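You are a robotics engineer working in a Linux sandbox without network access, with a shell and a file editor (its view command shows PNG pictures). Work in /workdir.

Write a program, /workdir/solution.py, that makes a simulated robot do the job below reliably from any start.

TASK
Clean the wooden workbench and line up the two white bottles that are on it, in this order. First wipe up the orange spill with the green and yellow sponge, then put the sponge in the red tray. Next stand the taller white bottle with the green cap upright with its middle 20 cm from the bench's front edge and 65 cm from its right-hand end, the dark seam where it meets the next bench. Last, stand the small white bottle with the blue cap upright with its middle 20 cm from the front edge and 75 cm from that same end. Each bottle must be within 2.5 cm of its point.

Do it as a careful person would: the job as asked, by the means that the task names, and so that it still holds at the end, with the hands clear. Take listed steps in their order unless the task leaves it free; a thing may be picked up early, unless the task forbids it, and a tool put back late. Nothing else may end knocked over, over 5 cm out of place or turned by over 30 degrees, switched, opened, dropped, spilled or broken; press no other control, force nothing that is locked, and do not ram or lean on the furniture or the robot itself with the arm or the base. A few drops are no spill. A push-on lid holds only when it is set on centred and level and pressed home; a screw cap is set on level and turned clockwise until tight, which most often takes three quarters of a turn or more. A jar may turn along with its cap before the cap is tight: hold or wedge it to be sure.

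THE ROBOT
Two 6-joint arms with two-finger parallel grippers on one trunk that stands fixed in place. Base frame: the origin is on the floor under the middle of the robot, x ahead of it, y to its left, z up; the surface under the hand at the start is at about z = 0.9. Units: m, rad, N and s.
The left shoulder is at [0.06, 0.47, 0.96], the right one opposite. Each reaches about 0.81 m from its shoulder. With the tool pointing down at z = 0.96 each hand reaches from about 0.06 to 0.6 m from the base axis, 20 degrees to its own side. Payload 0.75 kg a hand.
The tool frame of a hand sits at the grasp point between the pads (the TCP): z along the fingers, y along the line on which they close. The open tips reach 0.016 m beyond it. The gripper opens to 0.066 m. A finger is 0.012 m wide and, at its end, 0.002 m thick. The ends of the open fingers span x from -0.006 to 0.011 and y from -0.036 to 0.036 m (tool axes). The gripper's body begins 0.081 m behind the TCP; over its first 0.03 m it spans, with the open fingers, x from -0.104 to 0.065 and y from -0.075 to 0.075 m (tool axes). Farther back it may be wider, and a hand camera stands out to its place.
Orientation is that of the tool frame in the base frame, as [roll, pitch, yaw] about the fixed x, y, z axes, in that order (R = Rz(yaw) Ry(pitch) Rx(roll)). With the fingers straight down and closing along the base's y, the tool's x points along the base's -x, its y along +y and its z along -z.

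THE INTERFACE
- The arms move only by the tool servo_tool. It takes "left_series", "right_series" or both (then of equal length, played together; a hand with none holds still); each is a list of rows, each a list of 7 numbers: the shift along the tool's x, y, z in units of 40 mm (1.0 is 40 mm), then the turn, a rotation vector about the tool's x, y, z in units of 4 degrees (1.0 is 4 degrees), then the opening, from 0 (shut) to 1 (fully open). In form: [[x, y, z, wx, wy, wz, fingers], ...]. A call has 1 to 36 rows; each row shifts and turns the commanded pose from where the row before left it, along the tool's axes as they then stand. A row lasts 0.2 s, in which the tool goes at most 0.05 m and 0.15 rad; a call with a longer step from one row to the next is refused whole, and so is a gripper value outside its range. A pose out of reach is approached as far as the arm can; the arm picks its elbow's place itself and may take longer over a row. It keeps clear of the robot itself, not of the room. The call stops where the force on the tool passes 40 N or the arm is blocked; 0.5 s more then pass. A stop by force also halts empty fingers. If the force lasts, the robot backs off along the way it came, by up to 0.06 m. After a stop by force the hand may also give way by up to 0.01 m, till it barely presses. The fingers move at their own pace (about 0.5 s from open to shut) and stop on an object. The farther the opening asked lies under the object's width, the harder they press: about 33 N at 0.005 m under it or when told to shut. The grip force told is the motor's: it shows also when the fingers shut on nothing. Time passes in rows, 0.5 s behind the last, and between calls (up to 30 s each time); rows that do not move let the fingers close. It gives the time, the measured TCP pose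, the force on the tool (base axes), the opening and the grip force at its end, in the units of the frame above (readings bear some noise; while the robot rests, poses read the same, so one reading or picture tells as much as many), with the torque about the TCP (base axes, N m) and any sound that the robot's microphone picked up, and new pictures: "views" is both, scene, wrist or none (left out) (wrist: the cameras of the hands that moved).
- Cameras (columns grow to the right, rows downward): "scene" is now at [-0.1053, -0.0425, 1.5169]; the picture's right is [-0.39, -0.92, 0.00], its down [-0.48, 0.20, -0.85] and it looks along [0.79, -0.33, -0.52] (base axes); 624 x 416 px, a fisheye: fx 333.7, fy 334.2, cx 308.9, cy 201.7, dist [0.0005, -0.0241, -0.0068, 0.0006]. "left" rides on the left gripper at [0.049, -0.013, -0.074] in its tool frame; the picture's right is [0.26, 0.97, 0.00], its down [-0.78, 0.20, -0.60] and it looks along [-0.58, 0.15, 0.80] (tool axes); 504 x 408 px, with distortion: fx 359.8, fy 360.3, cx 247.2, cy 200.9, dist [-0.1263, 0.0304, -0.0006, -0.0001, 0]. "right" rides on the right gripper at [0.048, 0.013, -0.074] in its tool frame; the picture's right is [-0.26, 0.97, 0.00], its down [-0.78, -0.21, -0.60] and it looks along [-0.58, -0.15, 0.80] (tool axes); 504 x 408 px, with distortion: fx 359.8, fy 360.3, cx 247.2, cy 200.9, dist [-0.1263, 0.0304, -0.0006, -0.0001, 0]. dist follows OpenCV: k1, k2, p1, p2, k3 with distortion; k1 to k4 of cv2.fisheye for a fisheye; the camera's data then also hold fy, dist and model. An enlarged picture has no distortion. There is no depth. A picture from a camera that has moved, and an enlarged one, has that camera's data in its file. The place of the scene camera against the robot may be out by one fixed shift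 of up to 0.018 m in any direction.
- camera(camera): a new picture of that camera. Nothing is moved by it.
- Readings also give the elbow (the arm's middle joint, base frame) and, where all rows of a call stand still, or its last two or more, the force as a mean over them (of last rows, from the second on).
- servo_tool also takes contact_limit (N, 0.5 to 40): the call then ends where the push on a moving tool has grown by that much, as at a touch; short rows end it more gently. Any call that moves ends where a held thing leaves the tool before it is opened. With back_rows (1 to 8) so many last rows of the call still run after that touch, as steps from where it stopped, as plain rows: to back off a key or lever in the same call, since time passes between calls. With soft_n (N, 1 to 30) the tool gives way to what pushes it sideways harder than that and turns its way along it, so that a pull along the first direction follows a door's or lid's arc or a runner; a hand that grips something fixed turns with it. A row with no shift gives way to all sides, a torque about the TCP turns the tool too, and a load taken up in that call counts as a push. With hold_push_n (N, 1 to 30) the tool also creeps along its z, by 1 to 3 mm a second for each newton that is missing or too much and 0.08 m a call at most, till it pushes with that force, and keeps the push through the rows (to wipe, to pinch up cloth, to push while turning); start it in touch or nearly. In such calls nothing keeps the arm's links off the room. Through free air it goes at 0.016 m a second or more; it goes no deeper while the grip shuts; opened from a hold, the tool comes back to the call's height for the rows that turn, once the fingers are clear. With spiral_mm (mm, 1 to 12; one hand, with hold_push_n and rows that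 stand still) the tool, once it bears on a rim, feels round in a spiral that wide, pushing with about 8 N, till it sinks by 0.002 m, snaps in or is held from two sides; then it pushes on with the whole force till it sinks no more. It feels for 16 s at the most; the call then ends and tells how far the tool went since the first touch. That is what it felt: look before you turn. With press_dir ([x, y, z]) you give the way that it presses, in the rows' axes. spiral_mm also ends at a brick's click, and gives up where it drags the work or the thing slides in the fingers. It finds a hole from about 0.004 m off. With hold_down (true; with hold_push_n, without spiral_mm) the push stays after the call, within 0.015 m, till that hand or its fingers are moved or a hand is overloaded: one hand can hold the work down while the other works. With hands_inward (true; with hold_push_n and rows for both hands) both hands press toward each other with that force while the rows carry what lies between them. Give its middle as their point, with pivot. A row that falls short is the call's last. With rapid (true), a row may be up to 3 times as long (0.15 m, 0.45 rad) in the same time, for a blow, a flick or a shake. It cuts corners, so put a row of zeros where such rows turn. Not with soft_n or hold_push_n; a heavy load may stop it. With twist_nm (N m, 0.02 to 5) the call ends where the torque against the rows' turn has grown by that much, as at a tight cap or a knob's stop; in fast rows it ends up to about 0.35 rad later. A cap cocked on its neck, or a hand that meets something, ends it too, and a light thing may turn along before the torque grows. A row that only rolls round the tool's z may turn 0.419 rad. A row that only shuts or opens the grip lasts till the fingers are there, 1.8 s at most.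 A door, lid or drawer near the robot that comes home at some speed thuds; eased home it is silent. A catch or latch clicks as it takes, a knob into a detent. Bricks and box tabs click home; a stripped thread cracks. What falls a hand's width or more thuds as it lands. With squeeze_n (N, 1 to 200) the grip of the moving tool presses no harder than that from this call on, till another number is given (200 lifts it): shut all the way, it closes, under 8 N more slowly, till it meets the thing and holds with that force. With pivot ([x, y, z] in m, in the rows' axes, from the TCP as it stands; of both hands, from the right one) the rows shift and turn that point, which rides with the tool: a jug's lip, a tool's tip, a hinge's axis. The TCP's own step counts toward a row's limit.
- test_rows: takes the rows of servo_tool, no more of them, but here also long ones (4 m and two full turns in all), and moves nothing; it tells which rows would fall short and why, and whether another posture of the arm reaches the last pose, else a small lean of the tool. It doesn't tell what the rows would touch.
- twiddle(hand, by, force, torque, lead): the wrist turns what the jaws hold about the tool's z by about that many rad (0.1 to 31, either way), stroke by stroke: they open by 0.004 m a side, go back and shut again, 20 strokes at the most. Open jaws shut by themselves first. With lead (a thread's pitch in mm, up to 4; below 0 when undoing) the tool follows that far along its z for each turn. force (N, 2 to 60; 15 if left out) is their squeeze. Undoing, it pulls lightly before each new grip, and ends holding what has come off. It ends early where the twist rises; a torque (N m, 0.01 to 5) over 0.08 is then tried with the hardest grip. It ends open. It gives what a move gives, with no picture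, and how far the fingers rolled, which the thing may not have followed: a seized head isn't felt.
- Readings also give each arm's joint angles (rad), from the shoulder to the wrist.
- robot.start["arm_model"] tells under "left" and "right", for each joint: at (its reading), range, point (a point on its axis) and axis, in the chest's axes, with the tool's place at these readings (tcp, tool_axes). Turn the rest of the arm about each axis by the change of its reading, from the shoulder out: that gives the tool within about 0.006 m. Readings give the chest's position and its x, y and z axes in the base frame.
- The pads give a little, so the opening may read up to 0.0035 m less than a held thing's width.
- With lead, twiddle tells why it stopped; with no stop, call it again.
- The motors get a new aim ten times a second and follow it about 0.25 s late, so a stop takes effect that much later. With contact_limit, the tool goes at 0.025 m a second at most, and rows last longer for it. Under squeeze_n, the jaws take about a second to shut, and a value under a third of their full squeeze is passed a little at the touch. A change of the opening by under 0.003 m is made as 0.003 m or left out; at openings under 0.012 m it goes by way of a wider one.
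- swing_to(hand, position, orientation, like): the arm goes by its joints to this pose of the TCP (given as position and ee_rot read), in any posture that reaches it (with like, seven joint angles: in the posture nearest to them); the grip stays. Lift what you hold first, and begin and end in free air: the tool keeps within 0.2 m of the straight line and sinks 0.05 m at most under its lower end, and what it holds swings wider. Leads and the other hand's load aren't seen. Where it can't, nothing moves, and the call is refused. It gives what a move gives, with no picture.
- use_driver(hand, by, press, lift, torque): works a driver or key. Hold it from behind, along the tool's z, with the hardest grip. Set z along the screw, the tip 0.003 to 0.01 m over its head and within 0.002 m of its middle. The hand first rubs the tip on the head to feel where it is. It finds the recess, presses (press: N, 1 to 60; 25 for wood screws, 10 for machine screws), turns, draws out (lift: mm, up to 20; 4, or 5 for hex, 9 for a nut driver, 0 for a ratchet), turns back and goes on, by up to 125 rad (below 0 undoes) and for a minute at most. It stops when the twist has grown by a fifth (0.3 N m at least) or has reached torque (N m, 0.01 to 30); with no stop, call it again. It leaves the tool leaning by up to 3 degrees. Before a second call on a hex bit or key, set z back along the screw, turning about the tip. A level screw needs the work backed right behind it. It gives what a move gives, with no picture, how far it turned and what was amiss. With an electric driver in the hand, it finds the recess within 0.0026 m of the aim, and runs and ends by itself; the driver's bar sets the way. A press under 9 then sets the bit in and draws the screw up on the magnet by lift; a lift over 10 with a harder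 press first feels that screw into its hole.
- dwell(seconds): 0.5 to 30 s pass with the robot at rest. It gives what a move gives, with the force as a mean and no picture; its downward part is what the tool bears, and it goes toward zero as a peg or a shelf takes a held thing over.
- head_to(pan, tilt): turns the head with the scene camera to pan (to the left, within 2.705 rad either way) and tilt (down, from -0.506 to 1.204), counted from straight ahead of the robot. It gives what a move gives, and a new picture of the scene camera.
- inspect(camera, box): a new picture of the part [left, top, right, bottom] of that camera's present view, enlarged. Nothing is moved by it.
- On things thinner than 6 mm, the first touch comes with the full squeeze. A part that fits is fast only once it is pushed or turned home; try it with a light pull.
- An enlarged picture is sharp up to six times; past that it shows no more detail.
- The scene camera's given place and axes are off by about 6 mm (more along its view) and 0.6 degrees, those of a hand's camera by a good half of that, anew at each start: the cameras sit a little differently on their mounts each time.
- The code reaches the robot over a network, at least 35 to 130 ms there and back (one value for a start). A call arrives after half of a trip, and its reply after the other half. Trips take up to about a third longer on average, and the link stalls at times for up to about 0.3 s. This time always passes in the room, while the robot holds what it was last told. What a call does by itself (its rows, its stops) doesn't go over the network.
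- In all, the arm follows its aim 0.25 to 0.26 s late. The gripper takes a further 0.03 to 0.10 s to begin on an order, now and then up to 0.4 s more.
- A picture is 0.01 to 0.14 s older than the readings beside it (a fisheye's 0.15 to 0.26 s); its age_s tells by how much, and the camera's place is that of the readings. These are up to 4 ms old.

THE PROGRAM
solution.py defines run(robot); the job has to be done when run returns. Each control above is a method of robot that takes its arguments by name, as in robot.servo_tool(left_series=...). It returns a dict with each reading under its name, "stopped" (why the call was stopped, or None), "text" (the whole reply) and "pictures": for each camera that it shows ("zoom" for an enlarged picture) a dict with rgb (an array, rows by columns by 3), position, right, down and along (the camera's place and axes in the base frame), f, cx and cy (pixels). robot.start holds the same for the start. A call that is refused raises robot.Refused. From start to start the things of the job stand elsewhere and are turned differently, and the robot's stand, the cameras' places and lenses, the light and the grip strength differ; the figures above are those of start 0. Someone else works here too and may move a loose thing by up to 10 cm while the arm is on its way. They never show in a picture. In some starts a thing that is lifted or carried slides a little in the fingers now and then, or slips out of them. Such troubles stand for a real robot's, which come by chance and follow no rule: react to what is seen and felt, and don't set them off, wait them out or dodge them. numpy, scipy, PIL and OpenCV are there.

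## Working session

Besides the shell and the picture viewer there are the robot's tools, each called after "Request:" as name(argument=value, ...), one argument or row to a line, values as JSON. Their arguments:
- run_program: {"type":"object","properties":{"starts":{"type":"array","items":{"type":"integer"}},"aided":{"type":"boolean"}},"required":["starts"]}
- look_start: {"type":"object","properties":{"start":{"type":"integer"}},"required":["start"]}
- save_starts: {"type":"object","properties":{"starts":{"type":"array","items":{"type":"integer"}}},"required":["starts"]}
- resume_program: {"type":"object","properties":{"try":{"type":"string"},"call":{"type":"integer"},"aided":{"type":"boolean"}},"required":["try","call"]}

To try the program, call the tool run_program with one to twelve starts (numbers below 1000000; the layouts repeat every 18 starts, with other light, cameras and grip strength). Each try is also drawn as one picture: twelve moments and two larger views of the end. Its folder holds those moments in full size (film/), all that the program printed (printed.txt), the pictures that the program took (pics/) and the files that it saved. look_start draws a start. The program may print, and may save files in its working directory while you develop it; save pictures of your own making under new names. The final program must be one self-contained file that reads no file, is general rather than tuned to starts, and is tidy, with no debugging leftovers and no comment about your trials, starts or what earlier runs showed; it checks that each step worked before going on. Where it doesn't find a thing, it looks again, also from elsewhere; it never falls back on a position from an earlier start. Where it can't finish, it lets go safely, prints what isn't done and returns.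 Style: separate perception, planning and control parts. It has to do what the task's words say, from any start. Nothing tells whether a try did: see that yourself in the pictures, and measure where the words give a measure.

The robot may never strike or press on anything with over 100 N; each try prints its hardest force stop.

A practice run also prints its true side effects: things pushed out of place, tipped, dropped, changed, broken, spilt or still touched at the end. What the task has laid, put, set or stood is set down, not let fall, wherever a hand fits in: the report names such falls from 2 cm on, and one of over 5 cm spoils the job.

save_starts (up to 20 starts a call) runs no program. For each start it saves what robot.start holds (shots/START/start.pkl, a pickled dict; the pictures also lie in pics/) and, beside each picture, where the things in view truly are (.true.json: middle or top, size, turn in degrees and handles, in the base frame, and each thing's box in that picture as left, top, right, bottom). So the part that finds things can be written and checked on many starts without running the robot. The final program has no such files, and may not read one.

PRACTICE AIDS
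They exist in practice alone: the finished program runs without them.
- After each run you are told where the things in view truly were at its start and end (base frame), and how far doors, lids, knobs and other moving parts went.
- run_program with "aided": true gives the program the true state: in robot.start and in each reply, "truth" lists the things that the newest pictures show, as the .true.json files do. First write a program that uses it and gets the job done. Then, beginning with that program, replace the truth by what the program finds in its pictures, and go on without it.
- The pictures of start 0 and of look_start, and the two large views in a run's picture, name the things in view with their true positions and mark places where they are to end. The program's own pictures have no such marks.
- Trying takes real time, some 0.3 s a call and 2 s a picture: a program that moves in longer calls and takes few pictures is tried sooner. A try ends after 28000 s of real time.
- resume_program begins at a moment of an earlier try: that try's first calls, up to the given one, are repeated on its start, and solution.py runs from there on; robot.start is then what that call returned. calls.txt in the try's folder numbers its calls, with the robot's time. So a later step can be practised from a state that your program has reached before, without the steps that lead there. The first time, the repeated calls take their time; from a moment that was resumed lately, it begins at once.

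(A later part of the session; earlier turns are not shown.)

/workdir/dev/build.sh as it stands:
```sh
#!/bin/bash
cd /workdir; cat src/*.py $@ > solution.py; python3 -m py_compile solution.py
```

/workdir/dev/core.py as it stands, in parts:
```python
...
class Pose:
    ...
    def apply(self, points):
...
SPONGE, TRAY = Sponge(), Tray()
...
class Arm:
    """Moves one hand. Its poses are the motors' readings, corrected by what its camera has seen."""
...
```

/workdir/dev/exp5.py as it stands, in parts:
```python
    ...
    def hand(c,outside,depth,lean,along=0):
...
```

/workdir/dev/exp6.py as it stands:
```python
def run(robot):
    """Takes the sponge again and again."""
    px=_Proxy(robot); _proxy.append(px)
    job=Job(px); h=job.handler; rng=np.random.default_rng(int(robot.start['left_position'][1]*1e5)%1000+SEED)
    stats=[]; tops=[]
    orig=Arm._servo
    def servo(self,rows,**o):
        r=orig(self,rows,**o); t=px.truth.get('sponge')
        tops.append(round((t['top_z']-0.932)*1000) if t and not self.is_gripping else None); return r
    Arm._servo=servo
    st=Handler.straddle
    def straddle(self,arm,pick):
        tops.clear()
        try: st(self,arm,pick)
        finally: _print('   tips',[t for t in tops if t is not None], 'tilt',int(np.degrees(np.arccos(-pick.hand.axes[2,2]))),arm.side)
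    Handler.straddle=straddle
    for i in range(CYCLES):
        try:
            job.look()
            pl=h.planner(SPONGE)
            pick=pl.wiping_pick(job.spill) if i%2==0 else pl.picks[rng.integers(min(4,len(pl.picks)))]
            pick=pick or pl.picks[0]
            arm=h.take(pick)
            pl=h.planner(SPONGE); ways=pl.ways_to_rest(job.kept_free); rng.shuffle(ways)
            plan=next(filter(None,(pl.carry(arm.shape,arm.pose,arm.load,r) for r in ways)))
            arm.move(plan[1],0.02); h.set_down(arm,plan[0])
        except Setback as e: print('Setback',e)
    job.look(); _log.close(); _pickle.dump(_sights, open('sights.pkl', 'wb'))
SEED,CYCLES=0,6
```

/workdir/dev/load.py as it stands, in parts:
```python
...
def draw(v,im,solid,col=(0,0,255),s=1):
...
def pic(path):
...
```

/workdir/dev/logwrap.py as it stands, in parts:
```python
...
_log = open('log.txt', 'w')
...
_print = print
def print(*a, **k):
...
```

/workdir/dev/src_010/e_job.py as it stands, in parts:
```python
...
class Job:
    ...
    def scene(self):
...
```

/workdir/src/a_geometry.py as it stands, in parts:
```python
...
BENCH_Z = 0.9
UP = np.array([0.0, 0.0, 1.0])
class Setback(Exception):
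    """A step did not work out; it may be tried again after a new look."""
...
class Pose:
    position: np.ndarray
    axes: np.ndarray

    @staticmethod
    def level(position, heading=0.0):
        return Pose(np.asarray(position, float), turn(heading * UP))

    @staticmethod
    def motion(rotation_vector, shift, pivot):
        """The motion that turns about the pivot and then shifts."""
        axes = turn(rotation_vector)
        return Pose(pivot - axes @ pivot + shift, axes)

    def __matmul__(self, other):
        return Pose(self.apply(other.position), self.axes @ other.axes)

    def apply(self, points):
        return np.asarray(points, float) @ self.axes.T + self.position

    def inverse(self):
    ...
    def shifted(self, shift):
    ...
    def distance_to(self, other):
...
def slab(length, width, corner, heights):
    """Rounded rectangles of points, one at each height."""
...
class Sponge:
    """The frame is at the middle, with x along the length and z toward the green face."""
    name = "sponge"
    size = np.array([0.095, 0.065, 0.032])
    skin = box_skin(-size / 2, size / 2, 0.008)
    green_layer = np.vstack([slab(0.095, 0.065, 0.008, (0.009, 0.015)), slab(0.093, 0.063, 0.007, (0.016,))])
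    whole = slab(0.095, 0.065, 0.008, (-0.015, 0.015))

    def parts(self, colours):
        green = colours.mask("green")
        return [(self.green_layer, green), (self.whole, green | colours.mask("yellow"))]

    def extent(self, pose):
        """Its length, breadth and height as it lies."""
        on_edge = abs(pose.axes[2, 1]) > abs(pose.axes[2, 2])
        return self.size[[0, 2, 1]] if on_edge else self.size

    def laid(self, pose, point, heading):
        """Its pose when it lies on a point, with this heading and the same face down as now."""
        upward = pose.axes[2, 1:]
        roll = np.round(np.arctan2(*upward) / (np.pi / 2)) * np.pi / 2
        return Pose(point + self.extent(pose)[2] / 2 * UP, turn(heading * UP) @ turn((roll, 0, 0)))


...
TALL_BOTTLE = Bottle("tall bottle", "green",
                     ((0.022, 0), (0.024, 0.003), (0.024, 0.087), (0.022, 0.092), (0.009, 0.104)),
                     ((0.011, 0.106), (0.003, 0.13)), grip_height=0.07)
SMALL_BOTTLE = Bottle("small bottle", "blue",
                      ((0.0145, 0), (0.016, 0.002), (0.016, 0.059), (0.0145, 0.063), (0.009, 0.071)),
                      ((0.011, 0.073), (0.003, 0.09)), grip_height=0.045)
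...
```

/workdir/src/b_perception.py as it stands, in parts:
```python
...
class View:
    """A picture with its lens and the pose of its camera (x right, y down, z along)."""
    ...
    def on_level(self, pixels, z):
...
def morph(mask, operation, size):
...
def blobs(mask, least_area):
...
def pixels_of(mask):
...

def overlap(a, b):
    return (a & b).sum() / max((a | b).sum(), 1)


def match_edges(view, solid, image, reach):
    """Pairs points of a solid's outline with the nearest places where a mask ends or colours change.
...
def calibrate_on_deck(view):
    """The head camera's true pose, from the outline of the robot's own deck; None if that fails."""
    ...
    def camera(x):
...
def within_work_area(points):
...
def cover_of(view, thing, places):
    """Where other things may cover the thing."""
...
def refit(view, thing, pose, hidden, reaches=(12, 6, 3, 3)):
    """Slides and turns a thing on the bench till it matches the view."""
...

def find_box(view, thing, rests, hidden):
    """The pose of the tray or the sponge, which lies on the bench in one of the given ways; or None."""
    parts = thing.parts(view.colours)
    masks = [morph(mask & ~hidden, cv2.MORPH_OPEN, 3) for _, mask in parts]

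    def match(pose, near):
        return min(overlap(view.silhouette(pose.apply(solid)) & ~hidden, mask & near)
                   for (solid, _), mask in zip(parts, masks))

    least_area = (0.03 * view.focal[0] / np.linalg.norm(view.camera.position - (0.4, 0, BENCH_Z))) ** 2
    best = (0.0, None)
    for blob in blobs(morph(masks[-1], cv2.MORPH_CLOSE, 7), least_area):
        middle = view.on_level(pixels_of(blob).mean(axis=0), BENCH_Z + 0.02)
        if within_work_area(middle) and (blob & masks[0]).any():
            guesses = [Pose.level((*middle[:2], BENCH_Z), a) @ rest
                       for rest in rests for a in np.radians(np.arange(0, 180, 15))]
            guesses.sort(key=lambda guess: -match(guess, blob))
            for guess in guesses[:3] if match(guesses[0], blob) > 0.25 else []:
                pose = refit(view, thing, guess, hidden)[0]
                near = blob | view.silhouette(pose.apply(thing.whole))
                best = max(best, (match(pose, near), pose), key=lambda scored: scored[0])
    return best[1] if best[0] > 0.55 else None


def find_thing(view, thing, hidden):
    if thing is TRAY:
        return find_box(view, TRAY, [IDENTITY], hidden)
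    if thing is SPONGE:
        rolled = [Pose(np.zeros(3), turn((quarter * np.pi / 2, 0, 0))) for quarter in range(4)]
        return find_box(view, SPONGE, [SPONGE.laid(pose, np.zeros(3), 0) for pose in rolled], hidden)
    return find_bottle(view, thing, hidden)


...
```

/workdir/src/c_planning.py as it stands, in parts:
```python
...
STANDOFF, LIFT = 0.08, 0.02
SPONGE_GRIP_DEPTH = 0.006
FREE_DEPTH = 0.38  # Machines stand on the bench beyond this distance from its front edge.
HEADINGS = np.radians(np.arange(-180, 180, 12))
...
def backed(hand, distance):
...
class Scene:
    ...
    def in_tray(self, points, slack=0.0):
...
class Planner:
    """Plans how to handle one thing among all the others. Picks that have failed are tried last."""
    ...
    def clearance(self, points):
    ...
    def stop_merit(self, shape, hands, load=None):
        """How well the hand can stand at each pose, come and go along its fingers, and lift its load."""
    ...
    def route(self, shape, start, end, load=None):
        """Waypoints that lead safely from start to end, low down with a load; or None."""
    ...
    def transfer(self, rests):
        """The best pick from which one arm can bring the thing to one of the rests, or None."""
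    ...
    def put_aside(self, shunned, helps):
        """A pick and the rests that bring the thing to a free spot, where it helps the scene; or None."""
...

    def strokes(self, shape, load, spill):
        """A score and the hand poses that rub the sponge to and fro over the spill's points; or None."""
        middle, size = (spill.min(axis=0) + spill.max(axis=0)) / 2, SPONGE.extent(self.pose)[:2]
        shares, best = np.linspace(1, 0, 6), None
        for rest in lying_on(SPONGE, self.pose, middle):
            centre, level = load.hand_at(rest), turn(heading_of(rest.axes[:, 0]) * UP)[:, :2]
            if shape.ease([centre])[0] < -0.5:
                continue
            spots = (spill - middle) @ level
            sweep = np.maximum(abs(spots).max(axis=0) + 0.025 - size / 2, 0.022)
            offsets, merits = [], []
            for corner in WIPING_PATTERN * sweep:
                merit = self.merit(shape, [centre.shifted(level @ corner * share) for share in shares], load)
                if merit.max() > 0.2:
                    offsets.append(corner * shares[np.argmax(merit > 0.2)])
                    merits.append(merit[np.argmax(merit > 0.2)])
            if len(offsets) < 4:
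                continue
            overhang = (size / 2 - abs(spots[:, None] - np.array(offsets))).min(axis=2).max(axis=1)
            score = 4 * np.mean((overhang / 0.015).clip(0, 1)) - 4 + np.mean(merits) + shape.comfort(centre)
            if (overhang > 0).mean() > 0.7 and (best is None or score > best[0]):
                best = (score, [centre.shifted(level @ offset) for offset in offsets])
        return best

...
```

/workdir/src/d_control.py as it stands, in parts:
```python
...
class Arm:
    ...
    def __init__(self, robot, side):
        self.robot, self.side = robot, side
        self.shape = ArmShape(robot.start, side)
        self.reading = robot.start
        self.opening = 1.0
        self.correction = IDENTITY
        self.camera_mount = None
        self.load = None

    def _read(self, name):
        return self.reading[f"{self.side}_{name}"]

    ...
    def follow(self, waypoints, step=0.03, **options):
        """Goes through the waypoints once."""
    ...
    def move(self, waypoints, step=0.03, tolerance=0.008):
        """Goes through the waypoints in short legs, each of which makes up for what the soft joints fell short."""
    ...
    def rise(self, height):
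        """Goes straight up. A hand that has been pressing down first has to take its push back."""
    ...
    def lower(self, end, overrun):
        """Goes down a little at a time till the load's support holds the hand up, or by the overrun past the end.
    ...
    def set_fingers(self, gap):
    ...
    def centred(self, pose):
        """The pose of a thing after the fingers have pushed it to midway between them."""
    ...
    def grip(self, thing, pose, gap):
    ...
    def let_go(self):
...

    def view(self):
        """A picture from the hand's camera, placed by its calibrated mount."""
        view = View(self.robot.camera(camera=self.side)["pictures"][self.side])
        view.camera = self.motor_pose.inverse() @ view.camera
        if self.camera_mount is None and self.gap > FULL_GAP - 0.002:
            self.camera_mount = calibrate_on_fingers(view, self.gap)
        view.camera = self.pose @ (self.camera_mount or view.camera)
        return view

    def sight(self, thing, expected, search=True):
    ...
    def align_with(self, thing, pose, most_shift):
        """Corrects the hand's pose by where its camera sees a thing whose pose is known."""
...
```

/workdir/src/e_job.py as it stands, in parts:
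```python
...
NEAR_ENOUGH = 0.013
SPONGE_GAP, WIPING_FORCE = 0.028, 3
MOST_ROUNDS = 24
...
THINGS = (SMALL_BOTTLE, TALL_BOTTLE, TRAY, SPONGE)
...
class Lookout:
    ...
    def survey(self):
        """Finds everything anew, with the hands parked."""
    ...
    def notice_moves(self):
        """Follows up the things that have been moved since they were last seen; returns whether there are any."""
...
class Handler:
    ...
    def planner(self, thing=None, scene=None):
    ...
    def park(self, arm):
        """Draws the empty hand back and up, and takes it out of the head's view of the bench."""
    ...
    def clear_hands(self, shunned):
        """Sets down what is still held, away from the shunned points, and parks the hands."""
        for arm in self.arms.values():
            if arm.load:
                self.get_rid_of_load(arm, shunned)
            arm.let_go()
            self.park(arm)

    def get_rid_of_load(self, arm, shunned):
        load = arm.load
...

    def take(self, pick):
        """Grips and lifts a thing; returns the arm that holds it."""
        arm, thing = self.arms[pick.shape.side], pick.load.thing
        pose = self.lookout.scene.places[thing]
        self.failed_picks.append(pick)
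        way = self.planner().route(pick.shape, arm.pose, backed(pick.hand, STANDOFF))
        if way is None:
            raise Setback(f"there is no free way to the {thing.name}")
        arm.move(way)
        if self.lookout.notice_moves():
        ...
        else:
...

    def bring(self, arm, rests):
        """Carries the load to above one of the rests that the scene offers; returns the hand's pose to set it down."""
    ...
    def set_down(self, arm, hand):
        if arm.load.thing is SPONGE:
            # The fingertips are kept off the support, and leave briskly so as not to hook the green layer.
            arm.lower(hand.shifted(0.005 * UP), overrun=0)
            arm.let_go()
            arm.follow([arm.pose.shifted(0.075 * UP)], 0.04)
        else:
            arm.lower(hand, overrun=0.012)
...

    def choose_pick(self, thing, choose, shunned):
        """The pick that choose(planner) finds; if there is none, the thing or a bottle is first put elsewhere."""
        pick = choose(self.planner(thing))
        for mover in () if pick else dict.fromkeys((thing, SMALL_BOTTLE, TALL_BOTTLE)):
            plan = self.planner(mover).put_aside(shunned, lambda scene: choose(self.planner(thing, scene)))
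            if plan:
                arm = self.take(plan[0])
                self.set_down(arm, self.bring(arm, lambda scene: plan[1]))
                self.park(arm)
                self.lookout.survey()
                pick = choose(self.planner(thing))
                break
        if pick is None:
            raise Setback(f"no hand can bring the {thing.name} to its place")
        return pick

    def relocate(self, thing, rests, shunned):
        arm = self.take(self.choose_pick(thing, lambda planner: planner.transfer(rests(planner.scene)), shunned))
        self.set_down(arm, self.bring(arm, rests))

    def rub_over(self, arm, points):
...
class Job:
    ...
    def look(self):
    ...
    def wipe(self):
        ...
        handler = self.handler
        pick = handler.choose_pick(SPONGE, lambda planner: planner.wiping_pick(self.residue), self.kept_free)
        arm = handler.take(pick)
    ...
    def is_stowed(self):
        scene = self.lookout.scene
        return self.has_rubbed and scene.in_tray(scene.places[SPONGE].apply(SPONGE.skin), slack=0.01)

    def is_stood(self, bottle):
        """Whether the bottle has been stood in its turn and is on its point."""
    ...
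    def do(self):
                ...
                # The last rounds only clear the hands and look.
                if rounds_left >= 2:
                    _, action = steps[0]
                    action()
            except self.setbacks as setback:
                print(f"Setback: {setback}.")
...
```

```bash
cd /workdir; python3 - <<'EOF'
import re,glob
for f in sorted(glob.glob('/workdir/runs/019_start*/log.txt')):
    L=open(f).read().split('\n'); k=0
    for i,l in enumerate(L):
        if 'survey {' in l: k=0
        if 'sight sponge' in l:
            k+=1
            if k==3: print(f[-12:-8],L[i-1].split()[0],l[27:112])
EOF
cat dev/sv.py | head -30; python3 dev/sv.py 019_start17:22,71 019_start15:20 2>&1 | tail -3
```

```text
art1 22 shift [-10.7, 4.1, -6.5] turn [-0.7, -1.6, -0.3] in-tool [18.4, 9.4, 47.8] corr [9.6,
art1 43 shift [0.6, 2.1, 1.1] turn [-0.0, -0.1, -0.5] in-tool [29.4, 7.5, 54.1] corr [-1.9, 0
art1 85 shift [-1.1, 0.2, 0.1] turn [-0.2, 0.4, -0.2] in-tool [23.8, -5.3, 56.1] corr [2.5, -
art1 129 shift [-1.0, 1.1, 0.9] turn [-0.6, 0.2, -0.4] in-tool [23.1, -4.6, 56.6] corr [2.5, 0
art1 175 shift [2.1, -3.3, 4.2] turn [0.4, 0.7, 2.3] in-tool [31.9, -8.7, 58.3] corr [5.5, 0.9
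rt10 22 shift [-1.7, 1.2, -1.7] turn [-0.5, -0.3, -1.2] in-tool [26.7, -4.5, 51.8] corr [2.3,
rt10 68 shift [2.0, -1.9, 3.0] turn [-0.5, 0.8, -1.1] in-tool [23.1, 3.3, 59.7] corr [-4.1, 1
rt10 112 shift [3.0, -0.5, 0.7] turn [0.0, 1.1, 1.5] in-tool [22.8, 5.4, 57.7] corr [2.1, -1.3
rt10 157 shift [-4.2, 1.3, -2.3] turn [0.2, -0.7, 0.6] in-tool [15.0, -4.9, 55.8] corr [-2.4, 
rt10 204 shift [4.4, -0.6, 0.4] turn [-0.1, 1.2, 1.0] in-tool [33.3, 6.1, 55.1] corr [4.1, 0.5
rt10 245 shift [1.8, 1.8, 2.3] turn [-1.0, 0.7, -1.5] in-tool [31.0, 6.1, 56.2] corr [-2.0, 7.
rt15 22 shift [0.6, 0.1, 0.9] turn [0.1, 0.4, -0.3] in-tool [28.6, 4.8, 56.6] corr [-3.3, -5.
rt15 63 shift [-1.2, -0.3, 1.6] turn [0.4, -0.0, -0.5] in-tool [28.0, 5.6, 55.9] corr [-4.8, 
rt15 105 shift [-0.8, -0.9, -1.3] turn [0.3, 0.5, 0.0] in-tool [27.6, 4.6, 53.4] corr [3.6, 0.
rt15 146 shift [0.0, 2.3, -1.2] turn [-0.8, 0.6, 0.0] in-tool [18.9, 7.4, 54.4] corr [0.8, -5.
rt15 191 shift [-1.3, -1.3, -2.8] turn [0.1, 0.4, 0.2] in-tool [27.2, 5.4, 51.0] corr [6.2, -0
rt15 235 shift [-2.3, 0.1, -2.1] turn [-0.3, -0.2, -0.0] in-tool [16.6, 6.1, 54.6] corr [5.1, 
rt17 22 shift [3.1, 1.0, 4.8] turn [-0.1, 0.6, 0.2] in-tool [31.1, 7.0, 57.9] corr [2.9, 1.4,
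rt17 65 shift [-1.9, -2.0, 3.5] turn [-0.7, -0.4, 0.7] in-tool [26.8, 4.5, 58.1] corr [-0.7, 
rt17 114 shift [1.3, -1.2, 3.5] turn [0.1, 0.2, -0.3] in-tool [30.5, 4.7, 57.5] corr [0.9, 12.
rt17 162 shift [-1.9, 2.1, 4.1] turn [-0.4, -0.9, 0.1] in-tool [30.8, -3.6, 57.9] corr [8.9, 0
from load import *
# usage: sv.py run_start idx... : draws wrist sightings (red: fit, blue: expected)
TH={t.name:t for t in THINGS}
def load_sight(e):
    v=View(e['pic']); return v,TH[e['thing']],Pose(*e['expected']),Pose(*e['hand']),e['gap'],e['search']
if __name__=='__main__':
    ims=[]
    for a in sys.argv[1:]:
        d,ns=a.split(':'); S=pickle.load(open(f'/workdir/runs/{d}/sights.pkl','rb'))
        for e in S:
            if str(e['n']) not in ns.split(','): continue
            v,th,ex,hand,gap,search=load_sight(e); seen=sight_from_hand(v,th,ex,hand,gap,search); im=v.rgb[...,::-1].copy()
            for solid,_ in th.parts(v.colours):
                draw(v,im,ex.apply(solid),(255,0,0))
                if seen: draw(v,im,seen.apply(solid))
            cv2.putText(im,f"{d} {e['n']}",(4,14),0,0.45,(0,255,255),1); ims.append(im)
            print(d,e['n'],seen and np.round(hand.inverse().apply(seen.position)*1000,1))
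    c=min(3,len(ims))
    while len(ims)%c: ims.append(ims[0]*0)
    cv2.imwrite('/workdir/dev/v.png',np.vstack([np.hstack(ims[i:i+c]) for i in range(0,len(ims),c)]))
    d,ns=a.split(':'); S=pickle.load(open(f'/workdir/runs/{d}/sights.pkl','rb'))
                                     ~~~~^^^^^^^^^^^^^^^^^^^^^^^^^^^^^^^^^^^^^^
FileNotFoundError: [Errno 2] No such file or directory: '/workdir/runs/019_start17/sights.pkl'
```

```bash
cd /workdir; cat dev/load.py; ls runs/016_start17/pics | grep zoom.png | tr '\n' ' '
```

```text
import glob,sys,pickle,json,time
sys.path.insert(0,'/workdir/dev')
src=''.join(open(f).read() for f in sorted(glob.glob('/workdir/src/*.py')))
open('/workdir/dev/core.py','w').write(src)
from core import *
import core
np.set_printoptions(precision=4,suppress=True,linewidth=170)
def draw(v,im,solid,col=(0,0,255),s=1):
    for p in v.project(v.outline(solid)[0]):
        if np.abs(p).max()<3000: cv2.circle(im,(int((p[0]+.5)*s),int((p[1]+.5)*s)),0,col,-1)
def truthd(T): return {t['name']:t for t in T}
def pic(path):
    path=path.rsplit('.',1)[0] if path.endswith(('.png','.json')) else path
    d=json.load(open(path+'.json')); d['rgb']=cv2.imread(path+'.png')[...,::-1].copy(); return d
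NAMES={'tall bottle':'tyre sealant bottle','small bottle':'thread lock bottle','sponge':'sponge','red tray':'red tray'}
005_zoom.png 006_zoom.png 007_zoom.png 008_zoom.png 009_zoom.png 010_zoom.png 011_zoom.png 017_zoom.png 040_zoom.png 041_zoom.png 043_zoom.png 044_zoom.png 045_zoom.png 051_zoom.png 075_zoom.png 086_zoom.png 087_zoom.png 088_zoom.png 090_zoom.png 091_zoom.png 098_zoom.png 104_zoom.png 105_zoom.png 106_zoom.png 107_zoom.png 108_zoom.png 115_zoom.png 121_zoom.png 122_zoom.png 123_zoom.png 124_zoom.png 125_zoom.png 132_zoom.png 138_zoom.png 139_zoom.png 140_zoom.png 141_zoom.png 142_zoom.png 149_zoom.png 154_zoom.png 155_zoom.png 157_zoom.png 158_zoom.png 159_zoom.png 166_zoom.png 171_zoom.png 172_zoom.png 173_zoom.png 174_zoom.png 175_zoom.png 183_zoom.png 189_zoom.png 190_zoom.png 191_zoom.png 192_zoom.png 193_zoom.png 203_zoom.png 209_zoom.png 210_zoom.png 211_zoom.png 212_zoom.png 213_zoom.png 220_zoom.png 225_zoom.png 226_zoom.png 227_zoom.png 228_zoom.png 229_zoom.png 236_zoom.png 241_zoom.png 242_zoom.png 244_zoom.png 245_zoom.png 246_zoom.png 256_zoom.png 261_zoom.png 262_zoom.png 263_zoom.png 264_zoom.png 265_zoom.png 266_zoom.png 267_zoom.png 268_zoom.png 269_zoom.png 270_zoom.png 
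```

```bash
cd /workdir; cat > dev/t10.py <<'EOF'
from load import *
d='/workdir/runs/016_start17/pics/'
w=View(pic(d+'004_scene')); cam=calibrate_on_deck(w)
ims=[]
for n in ('086','091','040','045'):
    v=View(pic(d+n+'_zoom'),cam); hid=np.zeros(v.rgb.shape[:2],bool)
    parts=SPONGE.parts(v.colours); masks=[morph(m,cv2.MORPH_OPEN,3) for _,m in parts]
    t=time.time(); p=find_thing(v,SPONGE,hid); print(n,p.position,np.degrees(p.lean),time.time()-t)
    im=v.rgb[...,::-1].copy()
    for solid,_ in parts: draw(v,im,p.apply(solid))
    m=np.dstack([masks[0]*0,masks[0]*255,masks[1]*255]).astype(np.uint8)
    ims.append(cv2.resize(np.vstack([im,m]),(480,640)))
cv2.imwrite('/workdir/dev/v.png',np.hstack(ims))
EOF
cd dev; python3 t10.py
```

```text
086 [ 0.4806 -0.0798  0.916 ] 179.99997027690327 0.6169998645782471
091 [ 0.4743 -0.068   0.916 ] 179.99990731147662 0.48297810554504395
040 [ 0.3429 -0.2881  0.9325] 90.00003339823624 0.4854557514190674
045 [ 0.3571 -0.2997  0.916 ] 179.99992594774704 0.25908684730529785
```

View /workdir/dev/v.png

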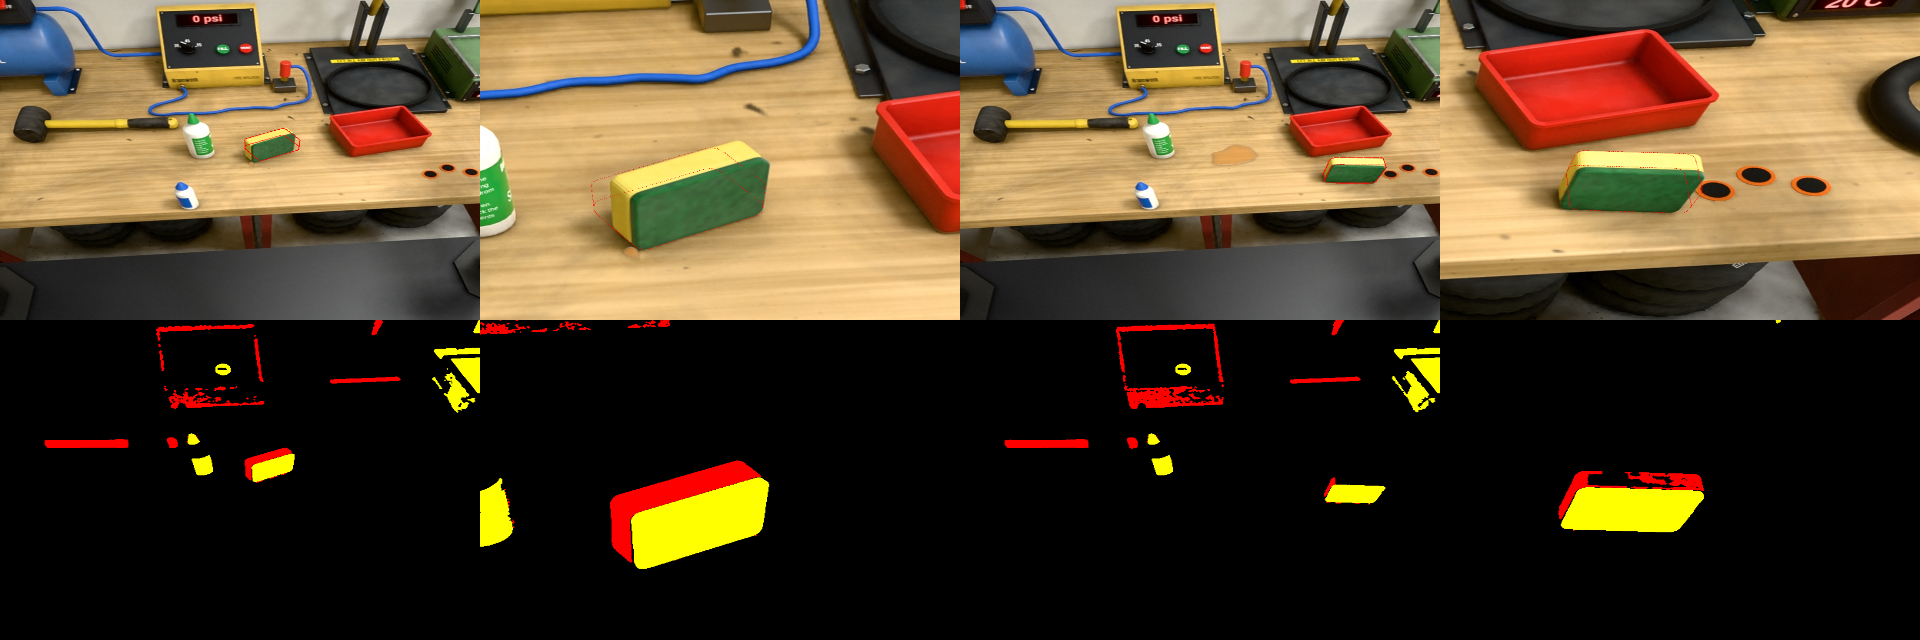

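```bash
cd /workdir; python3 - <<'EOF'
def sub(p,a,b):
    s=open(p).read(); assert s.count(a)==1,(p,a,s.count(a)); open(p,'w').write(s.replace(a,b))
A,B,C,D,E=['src/'+n for n in ('a_geometry.py','b_perception.py','c_planning.py','d_control.py','e_job.py')]
sub(A,"""    whole = slab(0.095, 0.065, 0.008, (-0.015, 0.015))
""","""    foam, whole = slab(0.095, 0.065, 0.008, (-0.015, 0.009)), slab(0.095, 0.065, 0.008, (-0.015, 0.015))
""")
sub(A,'''    def extent(self, pose):
        """Its length, breadth and height as it lies."""
        on_edge = abs(pose.axes[2, 1]) > abs(pose.axes[2, 2])
        return self.size[[0, 2, 1]] if on_edge else self.size
''','''    @staticmethod
    def is_on_edge(pose):
        return abs(pose.axes[2, 1]) > abs(pose.axes[2, 2])

    def extent(self, pose):
        """Its length, breadth and height as it lies."""
        return self.size[[0, 2, 1]] if self.is_on_edge(pose) else self.size
''')
s=open(B).read()
a=s.index("def find_box("); b=s.index("def find_thing(")
s=s[:a]+'''def find_box(view, thing, rests, hidden):
    """The pose of the tray or the sponge, which lies on the bench in one of the given ways; or None."""
    parts = thing.parts(view.colours)
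    marked, whole = (morph(parts[index][1] & ~hidden, cv2.MORPH_OPEN, 3) for index in (0, -1))

    def match(pose, blob):
        """The share of the blob and the silhouette together in which the right colour shows."""
        mark, silhouette = (view.silhouette(pose.apply(parts[index][0])) & ~hidden for index in (0, -1))
        if thing is SPONGE and pose.inverse().apply(view.camera.position)[2] < 0:
            mark &= ~view.silhouette(pose.apply(SPONGE.foam))
        return (silhouette & whole & (mark == marked)).sum() / (silhouette | blob).sum()

    least_area = (0.03 * view.focal[0] / np.linalg.norm(view.camera.position - (0.4, 0, BENCH_Z))) ** 2
    best = (0.55, None)
    for blob, rest in product(blobs(morph(whole, cv2.MORPH_CLOSE, 7), least_area), rests):
        middle = view.on_level(pixels_of(blob).mean(axis=0), BENCH_Z + max(rest.position[2], 0.02))
        if within_work_area(middle) and (blob & marked).any():
            guesses = [Pose.level((*middle[:2], BENCH_Z), a) @ rest for a in np.radians(np.arange(0, 180, 15))]
            guesses.sort(key=lambda guess: -match(guess, blob))
            for guess in guesses[:3] if match(guesses[0], blob) > 0.25 else []:
                pose = refit(view, thing, guess, hidden)[0]
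                best = max(best, (match(pose, blob), pose), key=lambda scored: scored[0])
    return best[1]


'''+s[b:]
s=s.replace('''def overlap(a, b):
    return (a & b).sum() / max((a | b).sum(), 1)


''','')
open(B,'w').write(s)
sub(C,'''    def strokes(self, shape, load, spill):''','''    def toppling(self):
        """A pick of the sponge on its edge whose open hand can push it over, green face up if possible; or None."""
        for side, pick in product((-1, 1), self.picks):
            push = side * TOPPLING_PUSH * self.pose.axes[:, 2]
            landing = np.vstack([self.pose.apply(SPONGE.skin) + share * push for share in (0.6, 1.2)])
            hands = [pick.hand.shifted(share * push) for share in (0.5, 1)]
            on_bench = landing[:, 0].min() > self.scene.corner.position[0] + 0.01
            if on_bench and self.clearance(landing).min() > 0.01 and self.stop_merit(pick.shape, hands).min() > 0:
                return pick, push
        return None

    def strokes(self, shape, load, spill):''')
sub(C,"SPONGE_GRIP_DEPTH = 0.006\n","SPONGE_GRIP_DEPTH, TOPPLING_PUSH = 0.006, 0.055\n")
sub(D,'''    def view(self):
''','''    def shed_sponge(self):
        """Rises off the sponge a little at a time, as it may stay wedged between the open fingers.

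        Each light squeeze tells whether it is still there, and squares it up so that it slides off.
        """
        for _ in range(10):
            self.let_go()
            self.follow([self.pose.shifted(0.01 * UP)], 0.005)
            self.set_fingers(0.05)
            if not self.is_gripping:
                self.astride = False
                self.rise(0.015)
                self.let_go()
                return
        raise Setback("the sponge stays between the fingers")

    def view(self):
''')
sub(D,'''        self.load = None

    def _read''','''        self.load = None
        self.astride = False

    def _read''')
sub(E,'''            arm.let_go()
            self.park(arm)

    def get_rid''','''            if arm.astride:
                arm.shed_sponge()
            arm.let_go()
            self.park(arm)

    def get_rid''')
s=open(E).read()
a=s.index("    def take(self, pick):"); b=s.index("    def bring(")
s=s[:a]+'''    def reach_for(self, pick):
        """Brings the open fingers round a thing; returns the arm that does it."""
        arm, thing = self.arms[pick.shape.side], pick.load.thing
        pose = self.lookout.scene.places[thing]
        self.failed_picks.append(pick)
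        way = self.planner().route(pick.shape, arm.pose, backed(pick.hand, STANDOFF))
        if way is None:
            raise Setback(f"there is no free way to the {thing.name}")
        arm.move(way)
        if self.lookout.notice_moves():
            raise Setback("something has been moved")
        arm.align_with(thing, pose, most_shift=0.035)
        arm.move([backed(pick.hand, 0.05)], 0.015, tolerance=0.004)
        arm.align_with(thing, pose, most_shift=0.012)
        if thing is SPONGE and not SPONGE.is_on_edge(pose):
            self.straddle(arm, pick)
        else:
            arm.follow([pick.hand], 0.01)
        return arm

    def straddle(self, arm, pick):
        above, beside, *nudges, down = self.planner(SPONGE).straddle(pick)
        arm.move([above], 0.01, tolerance=0.003)
        arm.move([beside], 0.005, tolerance=0.003)
        for nudge in nudges:
            arm.follow([nudge], 0.004)
        seen = arm.sight(SPONGE, arm.centred(self.lookout.scene.places[SPONGE]), search=False)
        if seen and seen.distance_to(arm.centred(seen)) > 0.005:
            arm.rise(LIFT)
            raise Setback("the sponge is not between the fingers")
        arm.astride = True
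        arm.move([down], 0.005, tolerance=0.004)

    def take(self, pick):
        """Grips and lifts a thing; returns the arm that holds it."""
        arm, thing = self.reach_for(pick), pick.load.thing
        pose = self.lookout.scene.places[thing]
        arm.grip(thing, pose, SPONGE_SQUEEZE * SPONGE.extent(pose)[1] if thing is SPONGE else 0)
        arm.rise(LIFT)
        self.failed_picks.remove(pick)
        return arm

'''+s[b:]
open(E,'w').write(s)
sub(E,"SPONGE_GAP, WIPING_FORCE = 0.028, 3","SPONGE_SQUEEZE, WIPING_FORCE = 0.43, 3")
sub(E,'''            # The fingertips are kept off the support, and leave briskly so as not to hook the green layer.
            arm.lower(hand.shifted(0.005 * UP), overrun=0)
            arm.let_go()
            arm.follow([arm.pose.shifted(0.075 * UP)], 0.04)
''','''            # The fingertips reach nearly as low as the sponge, so they are kept off the support.
            arm.lower(hand.shifted(0.005 * UP), overrun=0)
            arm.shed_sponge()
''')
sub(E,'''    def choose_pick(self, thing, choose, shunned):
        """The pick that choose(planner) finds; if there is none, the thing or a bottle is first put elsewhere."""
        pick = choose(self.planner(thing))
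        for mover in () if pick else dict.fromkeys((thing, SMALL_BOTTLE, TALL_BOTTLE)):
            plan = self.planner(mover).put_aside(shunned, lambda scene: choose(self.planner(thing, scene)))
            if plan:
                arm = self.take(plan[0])
                self.set_down(arm, self.bring(arm, lambda scene: plan[1]))
                self.park(arm)
                self.lookout.survey()
                pick = choose(self.planner(thing))
                break
        if pick is None:
            raise Setback(f"no hand can bring the {thing.name} to its place")
        return pick

    def relocate(self, thing, rests, shunned):
        arm = self.take(self.choose_pick(thing, lambda planner: planner.transfer(rests(planner.scene)), shunned))
        self.set_down(arm, self.bring(arm, rests))
''','''    def plan(self, thing, choose, shunned):
        """What choose(planner) finds; if it finds nothing, the thing or a bottle is first put elsewhere."""
        choice = choose(self.planner(thing))
        for mover in () if choice else dict.fromkeys((thing, SMALL_BOTTLE, TALL_BOTTLE)):
            aside = self.planner(mover).put_aside(shunned, lambda scene: choose(self.planner(thing, scene)))
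            if aside:
                pick, rests = aside
                arm = self.take(pick)
                self.set_down(arm, self.bring(arm, lambda scene: rests))
                self.park(arm)
                self.lookout.survey()
                choice = choose(self.planner(thing))
                break
        if choice is None:
            raise Setback(f"no hand can bring the {thing.name} to its place")
        return choice

    def relocate(self, thing, rests, shunned):
        arm = self.take(self.plan(thing, lambda planner: planner.transfer(rests(planner.scene)), shunned))
        self.set_down(arm, self.bring(arm, rests))

    def lay_sponge_flat(self, shunned):
        pick, push = self.plan(SPONGE, Planner.toppling, shunned)
        self.reach_for(pick).move([pick.hand.shifted(push)], 0.008)
''')
sub(E,"handler.choose_pick(SPONGE,","handler.plan(SPONGE,")
sub(E,'''        scene = self.lookout.scene
        return self.has_rubbed and scene.in_tray(scene.places[SPONGE].apply(SPONGE.skin), slack=0.01)
''','''        scene = self.lookout.scene
        pose = scene.places[SPONGE]
        return self.has_rubbed and not SPONGE.is_on_edge(pose) and scene.in_tray(pose.apply(SPONGE.skin), slack=0.01)
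''')
sub(E,'''                if rounds_left >= 2:
                    _, action = steps[0]
                    action()
''','''                if rounds_left < 2:
                    continue
                if SPONGE.is_on_edge(self.lookout.scene.places[SPONGE]):
                    self.handler.lay_sponge_flat(self.kept_free)
                else:
                    _, action = steps[0]
                    action()
''')
EOF
cd dev; python3 t10.py; ls t*.py; head -30 t7.py 2>/dev/null
```

```text
086 [ 0.4588 -0.0727  0.9325] 90.00003834768847 1.6253571510314941
091 [ 0.4581 -0.0733  0.9325] 90.00014080262412 1.1155776977539062
040 [ 0.3429 -0.2881  0.9325] 90.0000350875914 0.679384708404541
045 [ 0.3418 -0.2884  0.9325] 90.00010671217606 0.5430777072906494
t1.py
t10.py
t2.py
t3.py
t4.py
t5.py
t6.py
t7.py
t8.py
t9.py
from load import *
rows=[]
for d in sorted(glob.glob('runs/008_*'))[:8]:
    v=View(pic(sorted(glob.glob(d+'/pics/*_scene.png'))[-1])); cam=calibrate_on_deck(v)
    Z=[View(pic(f),cam) for f in sorted(glob.glob(d+'/pics/*_zoom.png'))]
    out=[]
    for z in (Z[1],Z[6]):
        rgb=cv2.GaussianBlur(z.rgb.astype(np.float32)/255,(0,0),1.5 if z is Z[1] else 3)
        c=z.colours; wood=c.mask('wood')
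        rgb*=(WOOD_RGB/np.median(rgb[wood],axis=0)).astype(np.float32)
        h,s,val=cv2.split(cv2.cvtColor(rgb,cv2.COLOR_RGB2HSV))
        im=np.dstack([np.clip((s-0.49)/0.2,0,1),np.clip((WOOD_HUE-h)/7,0,1),np.clip((WOOD_HUE-h)/7,0,1)])*wood[...,None]
        out.append(cv2.resize((im*255).astype(np.uint8),(312,312),interpolation=cv2.INTER_AREA))
        if z is Z[6]: print(d,'spill',np.median(h[290:320,290:330]),np.median(s[290:320,290:330]),'wood',np.percentile(h[400:600,200:450],[1,50,99]),np.percentile(s[400:600,200:450],[1,50,99]))
    rows.append(np.vstack(out))
cv2.imwrite('dev/v.png',np.hstack(rows[:6]))
```

```bash
cd /workdir/dev; cat > t11.py <<'EOF'
from load import *
import re,ast
from multiprocessing import Pool
def one(d):
    L=open(d+'/log.txt').read().split('\n'); Z=sorted(glob.glob(d+'/pics/*_zoom.png'))
    w=View(pic(sorted(glob.glob(d+'/pics/*_scene.png'))[1])); cam=calibrate_on_deck(w)
    k=-1; group=[]; out=[]; first=True; ts=[]
    for l in L:
        if ' ins ' in l:
            k+=1
            if 'zoom<survey' in l: group.append(k)
            else: group=[]
        elif 'survey {' in l:
            want=ast.literal_eval(re.search(r'\{.*\}',l).group(0))
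            v=View(pic(Z[group[1 if first else 0]]),cam); first=False; group=[]; places={}
            t=time.time()
            for th in THINGS:
                p=find_thing(v,th,cover_of(v,th,places))
                if p: places[th]=p
                w_=want[th.name[:5]]
                if p is None: out.append(f'{th.name} none')
                elif np.linalg.norm(p.position[:2]-w_[0])>0.005 or abs(np.degrees(p.lean)-w_[1])>5: out.append(f'{th.name} {p.position} {np.degrees(p.lean):.0f} vs {w_}')
            ts.append(time.time()-t)
    return d.split('/')[-1],len(ts),round(max(ts),1),out
if __name__=='__main__':
    D=sorted(sum((glob.glob(f'/workdir/runs/{a}_*') for a in sys.argv[1:]),[]))
    with Pool(4) as p:
        for r in p.imap(one,D): print(*r[:3],r[3][:3])
EOF
nproc; OMP_NUM_THREADS=1 python3 t11.py 012 014 016 019
```

```text
2
012_start1 4 3.4 []
012_start2 4 3.7 []
012_start3 6 4.5 []
012_start4 5 4.5 []
012_start5 5 3.6 []
012_start6 4 3.4 []
014_start10 4 4.7 []
014_start11 4 3.8 []
014_start12 4 3.9 []
014_start7 5 3.8 []
014_start8 4 2.5 []
014_start9 4 3.2 []
016_start13 4 3.8 []
016_start14 4 3.4 []
016_start15 4 2.6 []
016_start16 4 4.6 []
016_start17 14 4.1 ['sponge [ 0.4588 -0.0727  0.9325] 90 vs ([0.48, -0.08], 179)', 'sponge [ 0.4589 -0.0727  0.9325] 90 vs ([0.48, -0.08], 179)', 'sponge [ 0.4588 -0.0727  0.9325] 90 vs ([0.48, -0.08], 179)']
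016_start8 4 2.8 []
019_start1 5 3.3 []
019_start10 7 4.3 []
019_start15 7 3.4 []
019_start17 4 3.6 []
```

```bash
cd /workdir; python3 - <<'EOF'
s=open('dev/exp6.py').read()
s=s.replace("    Arm._servo=servo\n","""    Arm._servo=servo
    sh=Arm.shed_sponge
    def shed(self):
        zs.clear()
        try: sh(self)
        finally: _print('   shed',zs[:])
    Arm.shed_sponge=shed
""").replace("stats=[]; tops=[]","zs=[]; tops=[]").replace("        tops.append(","        zs.append(round((t['centre'][2]-0.916)*1000) if t else None)\n        tops.append(")
s=s.replace("    job.look(); _log.close()","    h.clear_hands(job.kept_free); _log.close()")
open('dev/exp6.py','w').write(s)
EOF
dev/build.sh dev/logwrap.py dev/exp6.py
```

```text
(no output)
```

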